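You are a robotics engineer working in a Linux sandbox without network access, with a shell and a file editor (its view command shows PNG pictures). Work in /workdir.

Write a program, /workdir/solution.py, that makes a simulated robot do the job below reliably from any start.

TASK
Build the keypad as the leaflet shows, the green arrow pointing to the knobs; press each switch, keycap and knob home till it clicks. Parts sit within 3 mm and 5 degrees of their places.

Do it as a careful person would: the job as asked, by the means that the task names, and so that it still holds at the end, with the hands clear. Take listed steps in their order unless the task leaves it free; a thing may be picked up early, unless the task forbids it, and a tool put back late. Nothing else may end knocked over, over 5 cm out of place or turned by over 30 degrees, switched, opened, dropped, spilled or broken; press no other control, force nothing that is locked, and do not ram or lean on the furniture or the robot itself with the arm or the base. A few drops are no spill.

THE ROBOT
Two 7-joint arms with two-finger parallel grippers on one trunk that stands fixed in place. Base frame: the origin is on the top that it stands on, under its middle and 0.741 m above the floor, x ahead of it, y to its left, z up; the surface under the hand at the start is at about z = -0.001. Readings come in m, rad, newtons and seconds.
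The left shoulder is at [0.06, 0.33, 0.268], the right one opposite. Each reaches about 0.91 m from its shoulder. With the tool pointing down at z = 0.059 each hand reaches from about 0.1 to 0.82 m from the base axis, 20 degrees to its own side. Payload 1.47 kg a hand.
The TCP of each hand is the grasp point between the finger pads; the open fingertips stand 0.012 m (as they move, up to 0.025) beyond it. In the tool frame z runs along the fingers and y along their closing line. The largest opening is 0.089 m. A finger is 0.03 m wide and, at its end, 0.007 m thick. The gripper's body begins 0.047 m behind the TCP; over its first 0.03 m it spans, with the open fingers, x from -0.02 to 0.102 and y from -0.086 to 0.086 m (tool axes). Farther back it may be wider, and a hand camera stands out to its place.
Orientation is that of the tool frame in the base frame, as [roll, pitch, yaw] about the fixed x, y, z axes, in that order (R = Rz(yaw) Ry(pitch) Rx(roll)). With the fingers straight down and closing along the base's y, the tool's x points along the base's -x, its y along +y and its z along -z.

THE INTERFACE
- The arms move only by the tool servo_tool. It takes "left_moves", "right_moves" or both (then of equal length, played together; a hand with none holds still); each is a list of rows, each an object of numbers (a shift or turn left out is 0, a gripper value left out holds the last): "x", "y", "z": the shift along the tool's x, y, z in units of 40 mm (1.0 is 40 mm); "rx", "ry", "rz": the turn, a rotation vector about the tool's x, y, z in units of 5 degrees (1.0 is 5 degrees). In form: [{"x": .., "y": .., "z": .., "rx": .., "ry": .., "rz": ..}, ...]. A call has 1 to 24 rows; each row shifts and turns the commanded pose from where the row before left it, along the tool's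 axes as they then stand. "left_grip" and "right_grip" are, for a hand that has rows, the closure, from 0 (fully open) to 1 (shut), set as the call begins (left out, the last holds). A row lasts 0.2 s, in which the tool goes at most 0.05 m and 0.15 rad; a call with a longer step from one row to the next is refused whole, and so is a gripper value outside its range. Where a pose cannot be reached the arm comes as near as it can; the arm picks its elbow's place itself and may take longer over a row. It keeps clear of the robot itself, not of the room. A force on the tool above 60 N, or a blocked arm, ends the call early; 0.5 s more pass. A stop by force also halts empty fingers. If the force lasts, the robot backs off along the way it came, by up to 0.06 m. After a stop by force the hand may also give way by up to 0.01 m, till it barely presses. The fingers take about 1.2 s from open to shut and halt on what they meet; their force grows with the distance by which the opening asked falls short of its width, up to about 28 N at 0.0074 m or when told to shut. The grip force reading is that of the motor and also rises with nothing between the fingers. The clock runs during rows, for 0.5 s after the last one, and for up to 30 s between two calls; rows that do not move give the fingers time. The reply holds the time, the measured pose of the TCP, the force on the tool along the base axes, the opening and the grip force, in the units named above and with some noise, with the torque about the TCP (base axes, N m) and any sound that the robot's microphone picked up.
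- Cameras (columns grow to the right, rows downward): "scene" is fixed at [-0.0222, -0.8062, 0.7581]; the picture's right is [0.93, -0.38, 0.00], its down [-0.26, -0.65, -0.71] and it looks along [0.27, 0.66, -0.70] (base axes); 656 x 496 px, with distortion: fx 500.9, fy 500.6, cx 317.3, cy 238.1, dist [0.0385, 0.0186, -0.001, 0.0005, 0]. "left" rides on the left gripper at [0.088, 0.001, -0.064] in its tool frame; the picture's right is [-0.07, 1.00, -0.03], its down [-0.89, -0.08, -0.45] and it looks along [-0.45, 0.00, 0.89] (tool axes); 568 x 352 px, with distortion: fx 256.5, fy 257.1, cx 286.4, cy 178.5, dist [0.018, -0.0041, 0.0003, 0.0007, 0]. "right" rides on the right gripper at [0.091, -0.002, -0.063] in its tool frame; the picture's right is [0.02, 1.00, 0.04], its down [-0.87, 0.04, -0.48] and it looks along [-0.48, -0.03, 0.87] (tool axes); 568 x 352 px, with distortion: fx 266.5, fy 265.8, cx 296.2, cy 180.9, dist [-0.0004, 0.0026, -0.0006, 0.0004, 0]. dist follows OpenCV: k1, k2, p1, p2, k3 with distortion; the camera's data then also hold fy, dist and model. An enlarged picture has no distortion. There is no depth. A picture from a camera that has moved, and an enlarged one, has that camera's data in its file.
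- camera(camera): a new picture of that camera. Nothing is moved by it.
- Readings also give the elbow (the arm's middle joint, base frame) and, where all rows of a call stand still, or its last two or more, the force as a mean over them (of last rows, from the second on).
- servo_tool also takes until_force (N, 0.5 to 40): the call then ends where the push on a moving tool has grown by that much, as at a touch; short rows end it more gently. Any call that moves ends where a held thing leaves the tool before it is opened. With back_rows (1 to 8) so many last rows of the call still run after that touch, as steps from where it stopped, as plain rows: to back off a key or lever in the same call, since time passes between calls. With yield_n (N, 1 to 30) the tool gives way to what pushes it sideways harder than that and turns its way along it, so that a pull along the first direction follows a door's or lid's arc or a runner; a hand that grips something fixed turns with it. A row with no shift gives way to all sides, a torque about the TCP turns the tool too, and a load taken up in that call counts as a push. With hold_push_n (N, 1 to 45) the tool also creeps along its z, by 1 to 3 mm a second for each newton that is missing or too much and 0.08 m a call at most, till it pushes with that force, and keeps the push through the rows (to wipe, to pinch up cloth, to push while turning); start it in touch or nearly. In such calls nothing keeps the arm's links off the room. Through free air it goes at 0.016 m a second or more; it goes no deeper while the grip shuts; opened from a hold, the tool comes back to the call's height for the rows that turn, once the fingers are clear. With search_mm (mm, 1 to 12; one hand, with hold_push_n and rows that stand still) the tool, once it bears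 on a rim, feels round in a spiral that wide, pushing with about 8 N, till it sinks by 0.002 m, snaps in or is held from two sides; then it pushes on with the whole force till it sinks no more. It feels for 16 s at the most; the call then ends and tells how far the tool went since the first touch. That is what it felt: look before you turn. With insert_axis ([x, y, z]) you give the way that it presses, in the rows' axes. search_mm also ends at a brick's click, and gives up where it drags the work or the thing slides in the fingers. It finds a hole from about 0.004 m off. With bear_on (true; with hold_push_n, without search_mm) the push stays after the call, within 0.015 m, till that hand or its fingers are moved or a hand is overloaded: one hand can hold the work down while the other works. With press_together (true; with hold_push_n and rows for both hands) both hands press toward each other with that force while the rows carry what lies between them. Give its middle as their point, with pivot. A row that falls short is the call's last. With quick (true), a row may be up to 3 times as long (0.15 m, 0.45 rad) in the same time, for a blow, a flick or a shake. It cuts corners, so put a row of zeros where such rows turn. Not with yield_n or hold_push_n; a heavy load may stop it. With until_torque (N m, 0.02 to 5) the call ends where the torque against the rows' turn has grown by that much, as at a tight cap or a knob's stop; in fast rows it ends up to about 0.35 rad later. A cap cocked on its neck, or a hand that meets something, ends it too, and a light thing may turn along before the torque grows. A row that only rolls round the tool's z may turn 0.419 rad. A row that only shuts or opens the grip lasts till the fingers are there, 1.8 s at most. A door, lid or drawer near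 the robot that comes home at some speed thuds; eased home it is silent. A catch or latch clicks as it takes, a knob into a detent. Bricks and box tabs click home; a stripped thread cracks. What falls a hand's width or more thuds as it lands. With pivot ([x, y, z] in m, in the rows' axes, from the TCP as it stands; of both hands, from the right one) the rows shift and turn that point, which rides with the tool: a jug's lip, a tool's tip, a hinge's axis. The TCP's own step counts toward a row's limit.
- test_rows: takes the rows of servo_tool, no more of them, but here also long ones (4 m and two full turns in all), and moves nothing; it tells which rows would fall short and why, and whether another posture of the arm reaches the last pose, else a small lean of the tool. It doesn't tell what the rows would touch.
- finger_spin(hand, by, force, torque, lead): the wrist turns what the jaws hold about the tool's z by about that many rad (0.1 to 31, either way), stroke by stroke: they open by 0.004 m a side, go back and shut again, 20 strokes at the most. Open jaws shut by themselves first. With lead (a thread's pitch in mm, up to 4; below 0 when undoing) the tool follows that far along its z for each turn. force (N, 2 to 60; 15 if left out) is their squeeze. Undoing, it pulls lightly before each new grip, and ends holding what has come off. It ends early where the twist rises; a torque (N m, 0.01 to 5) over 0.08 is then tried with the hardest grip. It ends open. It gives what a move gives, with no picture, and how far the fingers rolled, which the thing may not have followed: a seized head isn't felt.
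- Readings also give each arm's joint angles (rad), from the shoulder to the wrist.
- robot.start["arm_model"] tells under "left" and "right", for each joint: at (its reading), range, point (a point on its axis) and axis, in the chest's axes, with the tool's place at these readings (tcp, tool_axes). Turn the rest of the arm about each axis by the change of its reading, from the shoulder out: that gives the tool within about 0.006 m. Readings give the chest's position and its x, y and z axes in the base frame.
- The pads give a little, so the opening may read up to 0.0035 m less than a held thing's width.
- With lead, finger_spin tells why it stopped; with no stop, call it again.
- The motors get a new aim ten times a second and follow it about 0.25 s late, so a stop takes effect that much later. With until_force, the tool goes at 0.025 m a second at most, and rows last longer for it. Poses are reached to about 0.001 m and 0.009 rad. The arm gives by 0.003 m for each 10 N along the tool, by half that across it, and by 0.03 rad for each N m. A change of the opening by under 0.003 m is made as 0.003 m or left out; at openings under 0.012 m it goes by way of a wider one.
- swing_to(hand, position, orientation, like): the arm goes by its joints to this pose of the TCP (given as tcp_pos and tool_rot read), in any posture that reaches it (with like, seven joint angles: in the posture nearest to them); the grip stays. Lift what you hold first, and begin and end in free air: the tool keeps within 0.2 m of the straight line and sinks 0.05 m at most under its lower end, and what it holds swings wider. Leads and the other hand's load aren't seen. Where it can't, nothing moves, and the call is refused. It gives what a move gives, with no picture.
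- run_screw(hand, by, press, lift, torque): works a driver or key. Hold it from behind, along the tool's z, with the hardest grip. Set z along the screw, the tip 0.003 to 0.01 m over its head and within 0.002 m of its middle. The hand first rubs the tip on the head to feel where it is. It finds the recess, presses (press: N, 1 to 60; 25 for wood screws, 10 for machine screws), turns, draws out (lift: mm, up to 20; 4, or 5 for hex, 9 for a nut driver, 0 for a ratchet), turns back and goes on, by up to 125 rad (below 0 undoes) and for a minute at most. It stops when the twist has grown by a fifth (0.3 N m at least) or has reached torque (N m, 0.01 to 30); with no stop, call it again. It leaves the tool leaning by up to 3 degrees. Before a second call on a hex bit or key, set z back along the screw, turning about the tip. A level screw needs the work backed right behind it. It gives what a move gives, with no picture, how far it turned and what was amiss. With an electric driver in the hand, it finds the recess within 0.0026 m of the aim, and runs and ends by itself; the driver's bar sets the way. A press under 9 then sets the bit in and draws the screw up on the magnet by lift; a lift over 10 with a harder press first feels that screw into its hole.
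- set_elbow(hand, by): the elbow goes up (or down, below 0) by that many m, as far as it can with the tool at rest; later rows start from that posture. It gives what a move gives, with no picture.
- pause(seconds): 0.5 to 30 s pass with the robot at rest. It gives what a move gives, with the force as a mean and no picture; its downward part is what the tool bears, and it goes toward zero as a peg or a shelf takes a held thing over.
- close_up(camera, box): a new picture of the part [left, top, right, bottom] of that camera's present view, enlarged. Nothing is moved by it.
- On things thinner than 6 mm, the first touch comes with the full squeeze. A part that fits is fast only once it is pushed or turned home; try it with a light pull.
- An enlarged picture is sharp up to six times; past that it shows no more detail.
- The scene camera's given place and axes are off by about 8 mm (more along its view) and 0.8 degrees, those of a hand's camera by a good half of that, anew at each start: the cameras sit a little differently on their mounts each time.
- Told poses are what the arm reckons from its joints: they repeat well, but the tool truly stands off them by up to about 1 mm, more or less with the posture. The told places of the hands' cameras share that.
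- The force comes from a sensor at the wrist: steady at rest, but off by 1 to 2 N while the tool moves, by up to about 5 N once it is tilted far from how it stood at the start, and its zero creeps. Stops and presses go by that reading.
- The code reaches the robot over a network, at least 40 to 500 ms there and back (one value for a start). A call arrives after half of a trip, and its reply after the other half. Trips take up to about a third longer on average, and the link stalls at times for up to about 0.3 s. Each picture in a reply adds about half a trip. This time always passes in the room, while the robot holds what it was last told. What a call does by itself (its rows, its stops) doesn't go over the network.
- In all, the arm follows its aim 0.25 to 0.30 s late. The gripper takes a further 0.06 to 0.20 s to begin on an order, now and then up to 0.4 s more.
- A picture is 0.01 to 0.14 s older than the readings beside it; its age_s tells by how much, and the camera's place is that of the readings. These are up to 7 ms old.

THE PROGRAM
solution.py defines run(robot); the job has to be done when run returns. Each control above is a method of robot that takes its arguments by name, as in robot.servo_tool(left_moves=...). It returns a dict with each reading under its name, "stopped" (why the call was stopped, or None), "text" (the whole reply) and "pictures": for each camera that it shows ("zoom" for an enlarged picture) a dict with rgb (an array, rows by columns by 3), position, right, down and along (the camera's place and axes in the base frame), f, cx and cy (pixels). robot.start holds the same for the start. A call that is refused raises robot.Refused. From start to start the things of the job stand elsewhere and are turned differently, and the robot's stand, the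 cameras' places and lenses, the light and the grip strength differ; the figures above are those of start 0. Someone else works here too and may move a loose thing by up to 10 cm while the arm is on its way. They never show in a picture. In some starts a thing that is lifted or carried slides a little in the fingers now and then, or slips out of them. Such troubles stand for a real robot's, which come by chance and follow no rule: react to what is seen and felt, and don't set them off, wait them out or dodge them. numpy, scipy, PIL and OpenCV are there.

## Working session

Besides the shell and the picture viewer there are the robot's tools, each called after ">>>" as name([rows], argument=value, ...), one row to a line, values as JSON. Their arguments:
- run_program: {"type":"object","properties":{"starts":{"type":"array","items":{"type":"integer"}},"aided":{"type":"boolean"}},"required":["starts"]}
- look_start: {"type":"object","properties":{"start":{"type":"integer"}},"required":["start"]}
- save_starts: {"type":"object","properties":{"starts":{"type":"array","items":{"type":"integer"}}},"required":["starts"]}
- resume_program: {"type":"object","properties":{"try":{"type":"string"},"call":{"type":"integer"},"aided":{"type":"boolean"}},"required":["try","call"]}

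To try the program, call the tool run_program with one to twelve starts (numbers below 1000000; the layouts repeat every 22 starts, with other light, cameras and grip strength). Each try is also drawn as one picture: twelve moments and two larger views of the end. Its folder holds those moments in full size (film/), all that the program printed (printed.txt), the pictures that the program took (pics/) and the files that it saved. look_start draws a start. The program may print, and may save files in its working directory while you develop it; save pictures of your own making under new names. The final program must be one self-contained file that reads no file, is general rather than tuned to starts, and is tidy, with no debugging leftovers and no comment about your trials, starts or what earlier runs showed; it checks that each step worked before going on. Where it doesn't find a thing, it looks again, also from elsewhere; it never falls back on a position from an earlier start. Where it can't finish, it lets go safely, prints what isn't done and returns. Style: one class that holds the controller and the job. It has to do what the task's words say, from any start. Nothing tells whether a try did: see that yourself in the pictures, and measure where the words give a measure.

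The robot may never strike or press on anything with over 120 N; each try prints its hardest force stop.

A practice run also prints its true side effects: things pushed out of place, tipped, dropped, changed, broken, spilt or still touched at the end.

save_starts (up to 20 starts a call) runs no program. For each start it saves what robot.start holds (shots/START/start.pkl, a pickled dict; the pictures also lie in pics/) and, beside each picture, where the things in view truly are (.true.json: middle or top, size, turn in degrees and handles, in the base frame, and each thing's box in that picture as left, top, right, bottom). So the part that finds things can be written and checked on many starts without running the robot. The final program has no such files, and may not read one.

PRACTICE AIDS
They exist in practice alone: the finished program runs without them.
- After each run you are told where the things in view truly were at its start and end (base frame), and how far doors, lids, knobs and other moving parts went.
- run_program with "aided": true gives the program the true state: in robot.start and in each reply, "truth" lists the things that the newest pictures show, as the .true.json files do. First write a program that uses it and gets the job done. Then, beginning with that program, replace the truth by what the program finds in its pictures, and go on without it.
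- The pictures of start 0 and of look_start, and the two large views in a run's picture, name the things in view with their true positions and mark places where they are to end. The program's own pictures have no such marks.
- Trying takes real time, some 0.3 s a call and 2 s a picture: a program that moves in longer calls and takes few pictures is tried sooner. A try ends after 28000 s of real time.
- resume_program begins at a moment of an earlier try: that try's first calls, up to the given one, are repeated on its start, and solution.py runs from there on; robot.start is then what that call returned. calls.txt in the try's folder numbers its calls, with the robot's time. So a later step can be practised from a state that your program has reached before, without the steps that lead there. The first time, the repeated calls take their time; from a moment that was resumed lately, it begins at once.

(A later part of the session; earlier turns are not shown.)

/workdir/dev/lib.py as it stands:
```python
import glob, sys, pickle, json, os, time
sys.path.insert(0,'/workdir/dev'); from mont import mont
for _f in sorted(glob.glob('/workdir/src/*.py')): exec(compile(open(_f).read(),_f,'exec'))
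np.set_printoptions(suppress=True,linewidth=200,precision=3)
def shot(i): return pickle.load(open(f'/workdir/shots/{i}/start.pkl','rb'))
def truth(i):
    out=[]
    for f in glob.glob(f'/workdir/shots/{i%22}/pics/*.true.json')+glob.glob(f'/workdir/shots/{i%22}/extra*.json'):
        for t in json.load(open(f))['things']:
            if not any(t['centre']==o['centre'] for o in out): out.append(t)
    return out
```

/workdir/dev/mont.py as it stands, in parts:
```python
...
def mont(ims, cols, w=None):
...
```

View /workdir/start0/pics/000_scene.png

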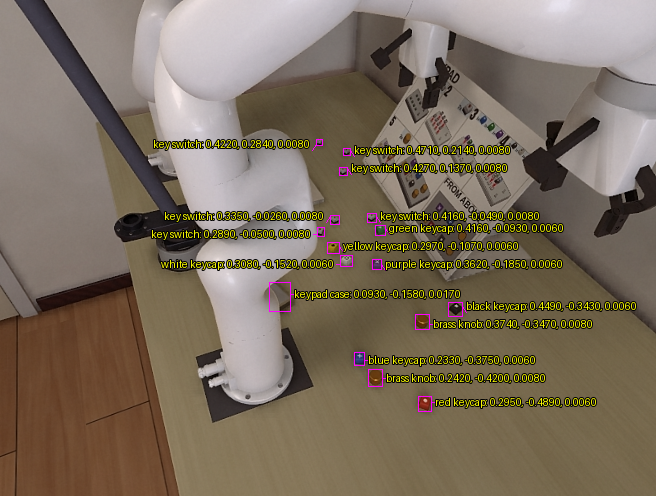

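View /workdir/runs/009_start7/film.png

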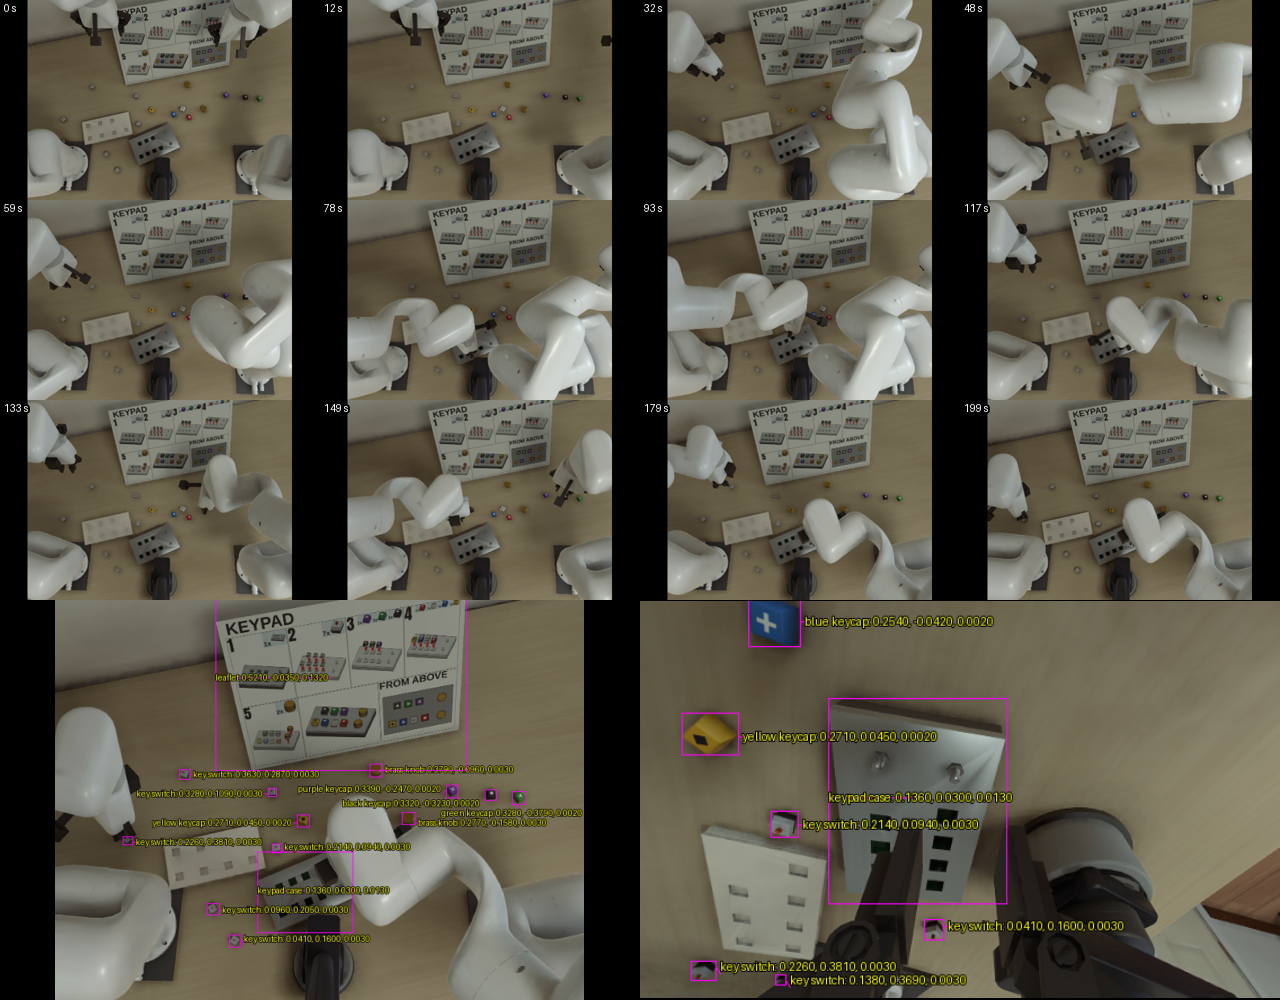

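```bash
cd /workdir && cat >> dev/lib.py <<'EOF'
def pics(run):
    f=open(glob.glob(f'/workdir/runs/{run}/pics.pkl')[0],'rb'); out=[]
    while True:
        try: p=pickle.load(f)
        except EOFError: return out
        p['rgb']=cv2.imdecode(p['rgb'],1); out.append(p)
def save(name,im): cv2.imwrite(f'/workdir/view/{name}.png',np.ascontiguousarray(np.clip(im,0,255).astype(np.uint8)[...,::-1]))
EOF
python3 - <<'EOF'
exec(open('dev/lib.py').read())
for r in('009_start7','009_start15'):
    P=pics(r); print(r,len(P),P[5]['rgb'].shape,[ (p['tag'] if isinstance(p['tag'],str) else p['tag'][0]) for p in P], P[-1]['rgb'].shape, P[-1]['f'])
ims=[]
for r in('009_start7','009_start15'):
    ims+=[np.clip(p['rgb']/p['white'],0,255).astype(np.uint8) for p in pics(r) if p['tag']=='survey'][:6]
save('a',mont(ims,3,520))
EOF
```

```text
009_start7 46 (351, 568, 3) ['', 'survey', 'far', 'far', 'far', 'far', 'far', 'far', 'far', 'far', 'far', 'survey', 'survey', 'far', 'far', 'far', 'survey', 'survey', 'far', 'survey', 'survey', 'far', 'survey', 'far', 'survey', 'survey', 'case', 'case', 'case', 'case', 'case', 'case', 'near', 'near', 'near', 'near', 'near', 'near', 'near', 'near', 'near', 'near', 'near', 'near', 'near', 'near'] (351, 568, 3) 1274.8
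009_start15 49 (351, 568, 3) ['', '', '', 'survey', 'far', 'far', 'far', 'survey', 'far', 'far', 'far', 'far', 'far', 'survey', 'survey', 'far', 'far', 'far', 'survey', 'survey', 'far', 'far', 'far', 'survey', 'survey', 'survey', 'survey', 'far', 'case', 'case', 'case', 'case', 'case', 'case', 'near', 'near', 'near', 'near', 'near', 'near', 'near', 'near', 'near', 'near', 'near', 'near', 'near', 'near', 'near'] (351, 568, 3) 1059.1
```

View /workdir/view/a.png

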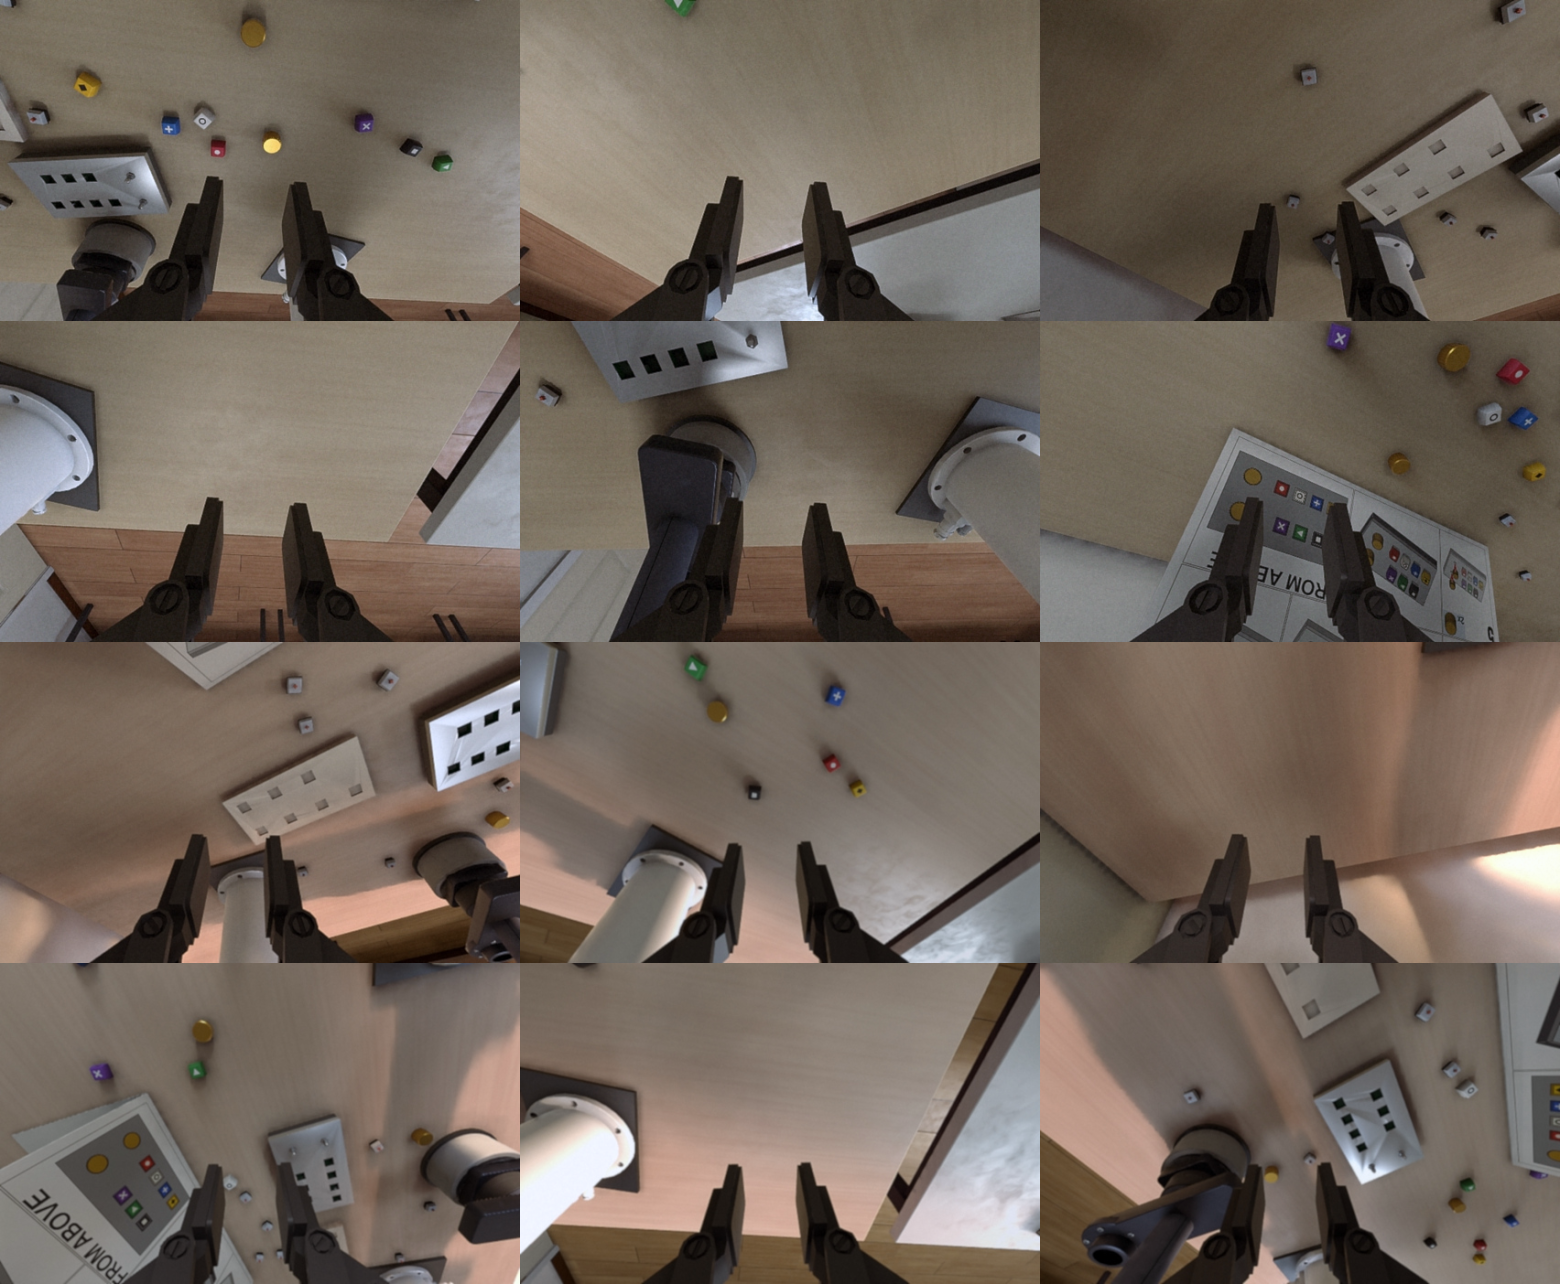

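```bash
cd /workdir && python3 - <<'EOF'
exec(open('dev/lib.py').read())
ims=[]
for tag in('far','near'):
  for r in('009_start7','009_start15'):
    ims+=[np.clip(p['rgb']/p['white'],0,255).astype(np.uint8)[:,108:460] for p in pics(r) if p['tag'] and p['tag'][0]==tag][:15]
save('a',mont(ims,10,150))
EOF
```

```text
(no output)
```

View /workdir/view/a.png

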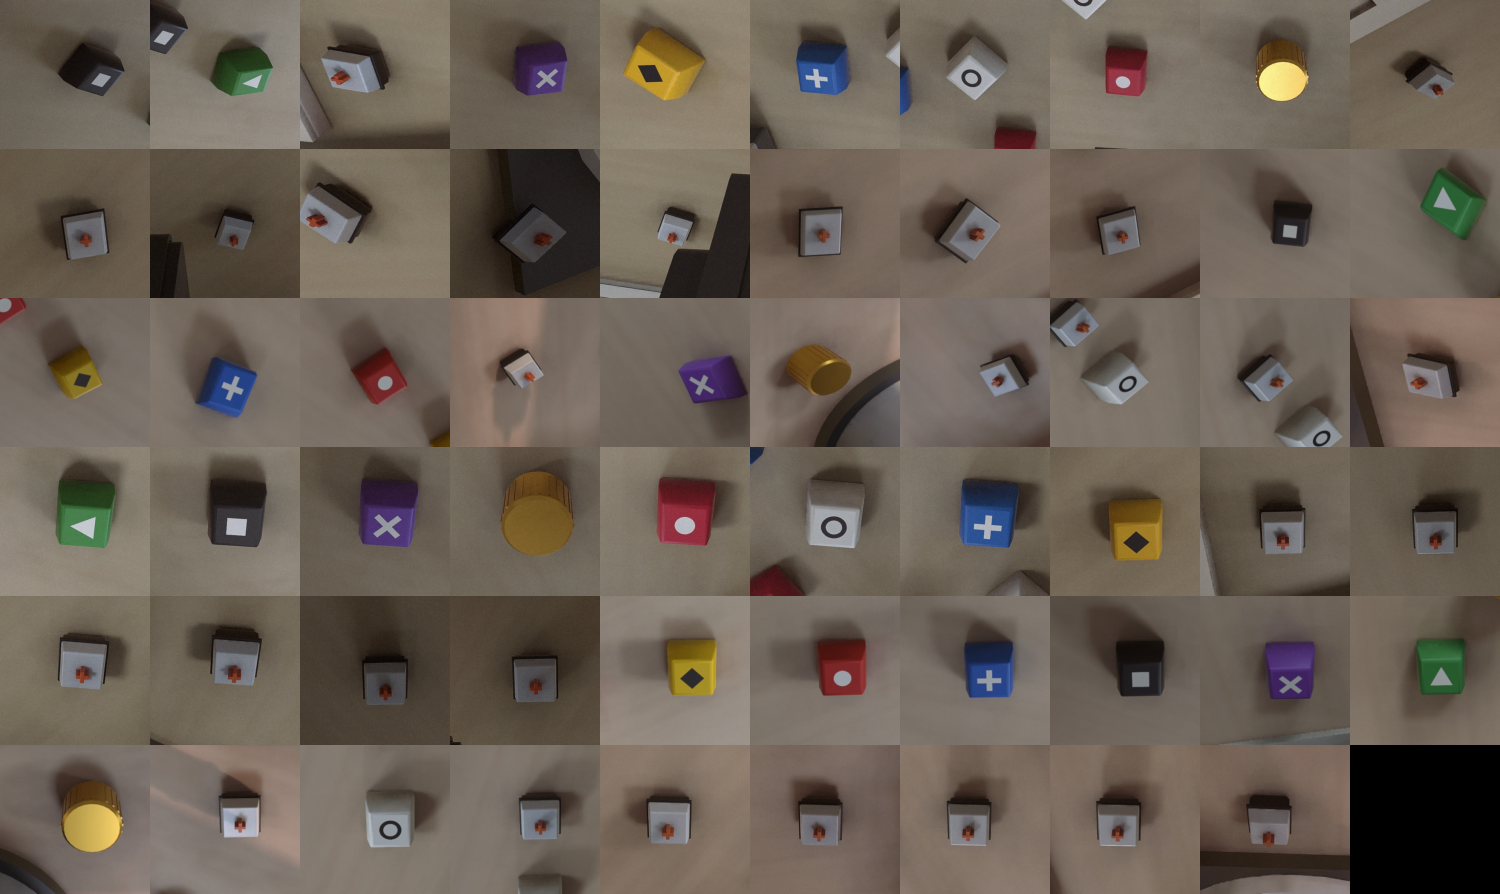

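```bash
cd /workdir && python3 - <<'EOF'
exec(open('dev/lib.py').read())
P=pickle.load(open('runs/006_start5/pics.pkl','rb'))
print(len(P), type(P[0]), P[0].keys() if isinstance(P[0],dict) else len(P[0]))
ims=[]
for k,p in enumerate(P):
    im=p['rgb'].copy(); cv2.putText(im,str(k),(5,30),0,1,(255,255,0),2); ims.append(im)
save('a',mont(ims,6,260))
EOF
cat dev/ba0.py | head -70
```

```text
60 <class 'dict'> dict_keys(['position', 'right', 'down', 'along', 'f', 'cx', 'cy', 'fy', 'dist', 'model', 'age_s', 'rgb', 'hand', 'tag', 'box', 'pose', 'gap', 'q'])
import pickle, numpy as np, cv2, sys
sys.path.insert(0,'dev'); from mont import mont
from scipy.spatial.transform import Rotation as Rot
from scipy.optimize import least_squares
from scipy.ndimage import map_coordinates
np.set_printoptions(suppress=True,linewidth=200,precision=3)
P=[p for p in pickle.load(open('runs/005_start5/pics.pkl','rb')) if p['tag']=='case']
def proj(p,X,m=np.zeros(9)):
    R=np.array([p['right'],p['down'],p['along']]); d=(X-p['position'])@R.T
    d=(d-m[:3])@Rot.from_rotvec(m[3:6]).as_matrix()
    x,y=d[...,0]/d[...,2],d[...,1]/d[...,2]
    x=x*(1+m[6])+m[7]; y=y*(1+m[6])+m[8]
    if 'dist' in p:
        k=p['dist']; r=x*x+y*y; g=1+k[0]*r+k[1]*r*r
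        x,y=x*g+2*k[2]*x*y+k[3]*(r+2*x*x),y*g+k[2]*(r+2*y*y)+2*k[3]*x*y
    return np.stack([p['cx']+p['f']*x,p['cy']+p.get('fy',p['f'])*y],-1)
def back(p,u,z):
    d=np.array([(u[0]-p['cx'])/p['f'],(u[1]-p['cy'])/p['f'],1])@np.array([p['right'],p['down'],p['along']])
    return p['position']+d*(z-p['position'][2])/d[2]
obs=[];ims=[]
for i,p in enumerate(P):
    g=p['rgb'][...,0].astype('f4'); m=(g<0.45*cv2.medianBlur(p['rgb'][...,0],151)).astype('u1')
    im=p['rgb'][...,::-1].copy()
    for c in cv2.findContours(m,cv2.RETR_EXTERNAL,cv2.CHAIN_APPROX_NONE)[0]:
        q=cv2.approxPolyDP(cv2.convexHull(c),0.04*cv2.arcLength(c,1),1)[:,0].astype(float)
        if len(q)!=4 or q.min()<4 or q[:,1].max()>346: continue
        W=np.array([back(p,u,0.012) for u in q]); L=np.linalg.norm(W-np.roll(W,1,0),axis=1)
        if L.min()<0.011 or L.max()>0.016: continue
        lines=[]
        for a,b in zip(q,np.roll(q,-1,0)):
            t=(b-a)/np.linalg.norm(b-a); n=np.array([t[1],-t[0]]); n*=np.sign(n@(a-q.mean(0)))
            S=a+np.linspace(.15,.85,15)[:,None]*(b-a); o=np.arange(-3.5,3.6,.25)
            U=S[:,None]+o[None,:,None]*n; v=map_coordinates(g,[U[...,1],U[...,0]],order=1); d=np.clip(np.gradient(v,axis=1),0,None)**2
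            E=S+((d*o).sum(1)/d.sum(1))[:,None]*n
            vx,vy,x0,y0=cv2.fitLine(E.astype('f4'),cv2.DIST_L2,0,.01,.01).ravel(); lines.append([vy,-vx,vx*y0-vy*x0])
        for k in range(4):
            x=np.cross(lines[k-1],lines[k]); u=x[:2]/x[2]; obs.append((i,u,back(p,u,0.012),W.mean(0))); cv2.circle(im,tuple(u.astype(int)),2,(0,0,255))
    ims.append(im)
# label
c0=np.array([.232,-.102,0]); R0=Rot.from_euler('z',3,degrees=True).as_matrix()
H=[]
for i,u,w,c in obs:
    if i==0 and not any(np.linalg.norm(c-h)<.005 for h in H): H.append(c)
H=np.array(H); 
lab=[]
for i,u,w,c in obs:
    C=np.array([o[3] for o in obs if o[0]==i]); sh=min((h-C[0] for h in H),key=lambda t:np.linalg.norm(C[:,None]+t-H,axis=2).min(1).mean()+.05*np.linalg.norm(t))
    k=np.linalg.norm(H-c-sh,axis=1).argmin(); d=(w-c)@R0; lab.append(k*4+(d[0]>0)*2+(d[1]>0))
lab=np.array(lab); I=np.array([o[0] for o in obs]); U=np.array([o[1] for o in obs]); W=np.array([o[2] for o in obs])
X0=np.array([W[lab==k].mean(0) for k in range(len(H)*4)])
for nm,free in((6,0),(9,0),(6,1),(9,1)):
    def res(v):
        m=np.zeros(9); m[:nm]=v[:nm]; X=v[9:9+X0.size].reshape(-1,3); J=v[9+X0.size:].reshape(-1,6)
        return np.concatenate([(proj(P[i],X[lab[I==i]],m+np.r_[J[i//2]*free,0,0,0])-U[I==i]).ravel() for i in range(len(P))]+[(J/[.0003,.0003,.0003,.001,.001,.001]*.15).ravel()])
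    s=least_squares(res,np.r_[np.zeros(9),X0.ravel(),np.zeros(48)],x_scale=1e-3)
    print(nm,free,'rms',s.fun[:-48].std(),'mount',s.x[:9]*1000)
    r=s.fun[:-48].reshape(-1,2); print(np.array([r[I==i].mean(0) for i in range(len(P))]).T.round(2))
    X=((s.x[9:9+X0.size].reshape(-1,3)-c0)@R0*1000).reshape(-1,4,3)
    if nm==6 and free: print(X.mean(1),(X[:,3]-X[:,0]).mean(0)); print(s.x[-48:].reshape(-1,6).round(5)*1000)
    print('mean',X.mean((0,1)))
print([(p['box'],p['f'],p['cx'],p['cy']) for p in P[:4]])
F=[p for p in pickle.load(open('runs/005_start5/pics.pkl','rb')) if p['tag']=='fing']
cv2.imwrite('view/a.png',mont([ims[1],ims[6],ims[9]]+[np.clip(p['rgb'][...,::-1]*2.,0,255).astype('u1') for p in (F[6],F[7],F[11])],3))
```

View /workdir/view/a.png

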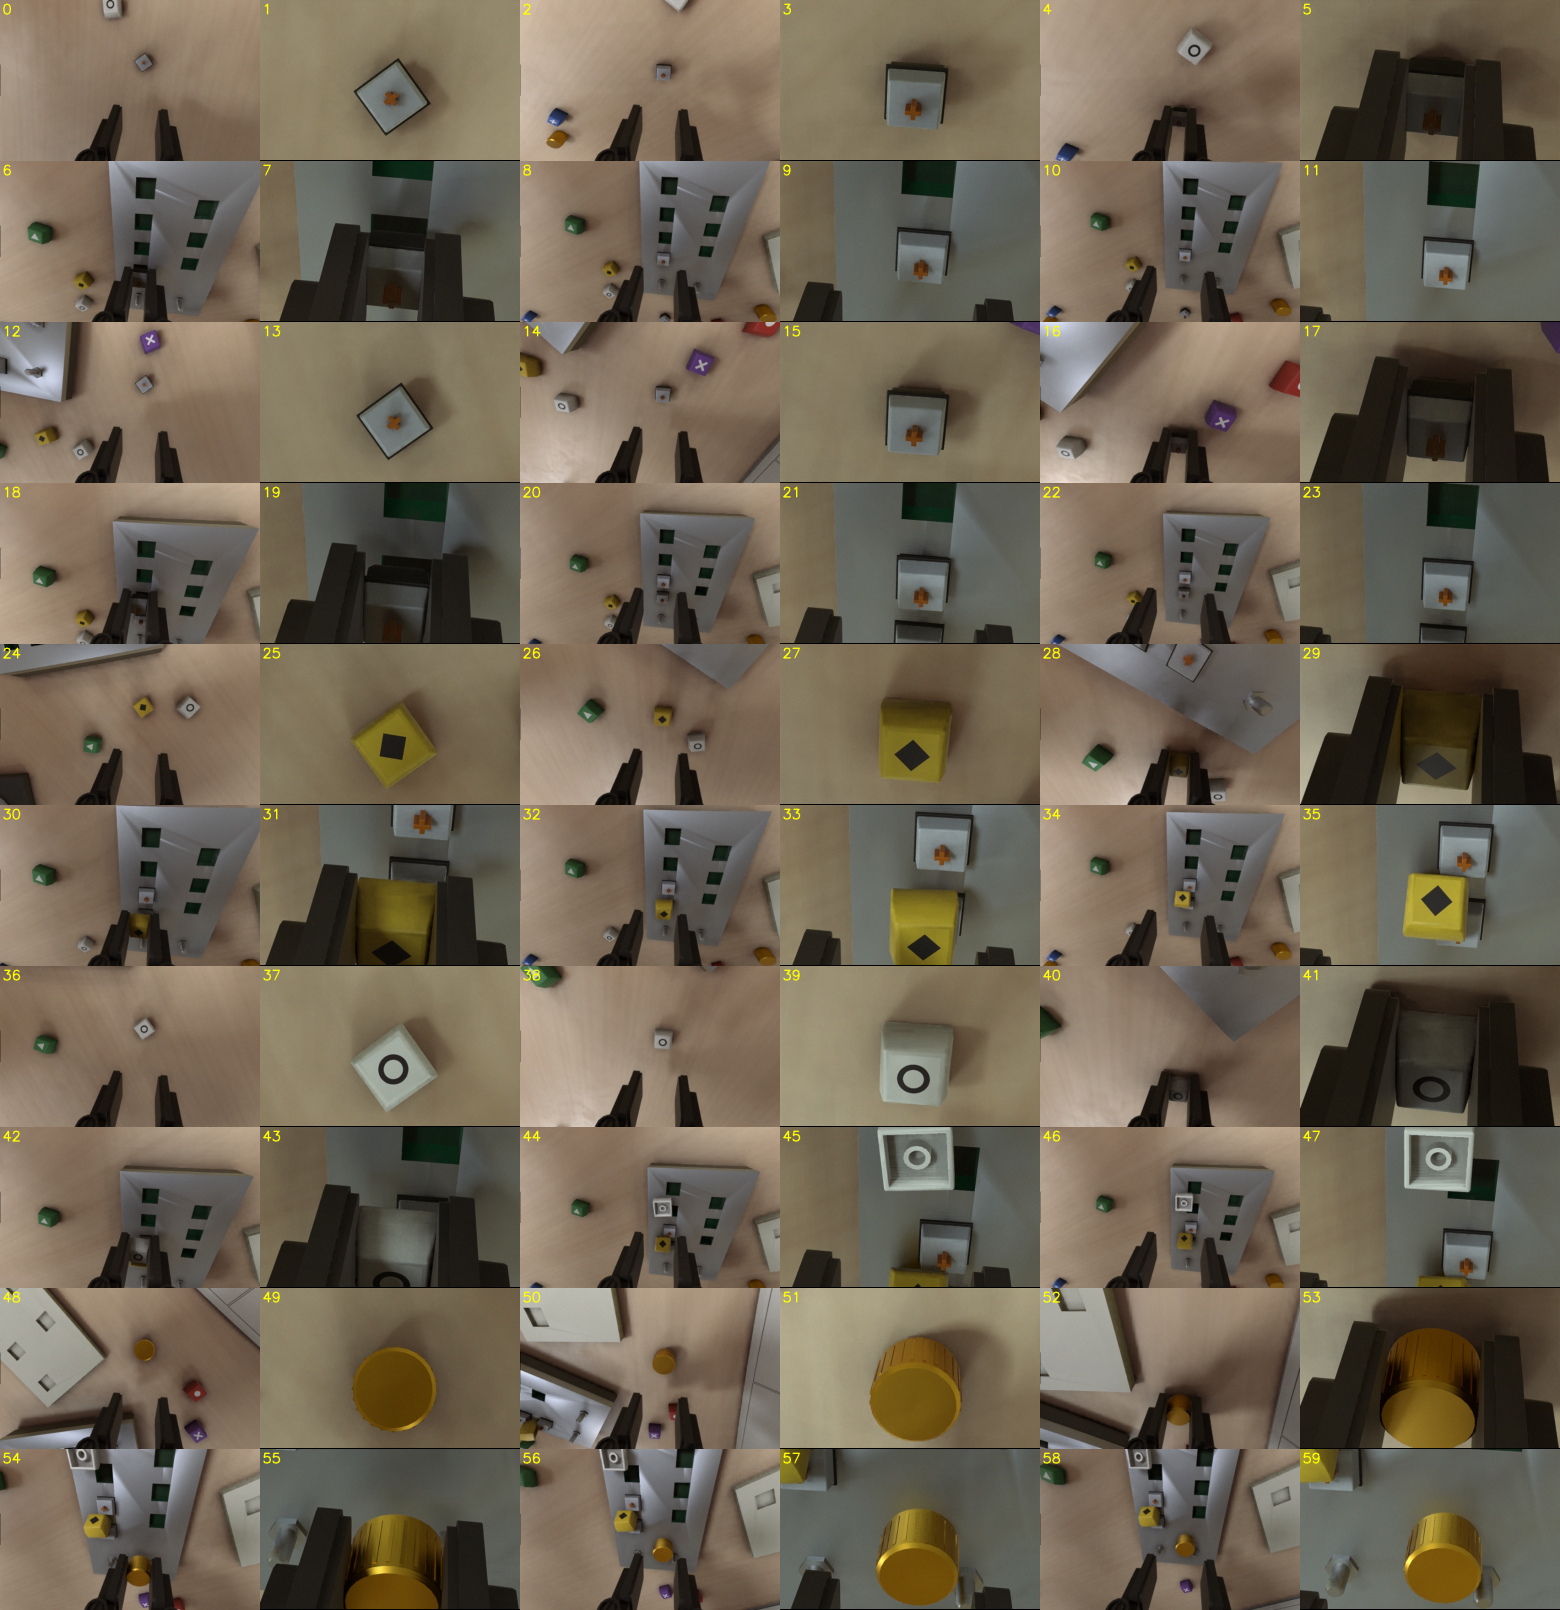

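```bash
cd /workdir && python3 - <<'EOF'
exec(open('dev/lib.py').read())
P=pickle.load(open('runs/006_start5/pics.pkl','rb'))
ims=[]
for k in(1,3,9,27,39,51):
    im=P[k]['rgb'][90:350,150:410]; ims.append(cv2.resize(np.clip(im*1.4,0,255).astype('u1'),None,fx=1.7,fy=1.7,interpolation=cv2.INTER_CUBIC))
F=[p for p in pics('009_start7') if p['tag'] and p['tag'][0]=='far']
for k in(2,4,12):
    im=F[k]['rgb'][30:290,110:370]; ims.append(cv2.resize(np.clip(im*1.4,0,255).astype('u1'),None,fx=1.7,fy=1.7,interpolation=cv2.INTER_CUBIC))
save('a',mont(ims,3))
EOF
```

```text
(no output)
```

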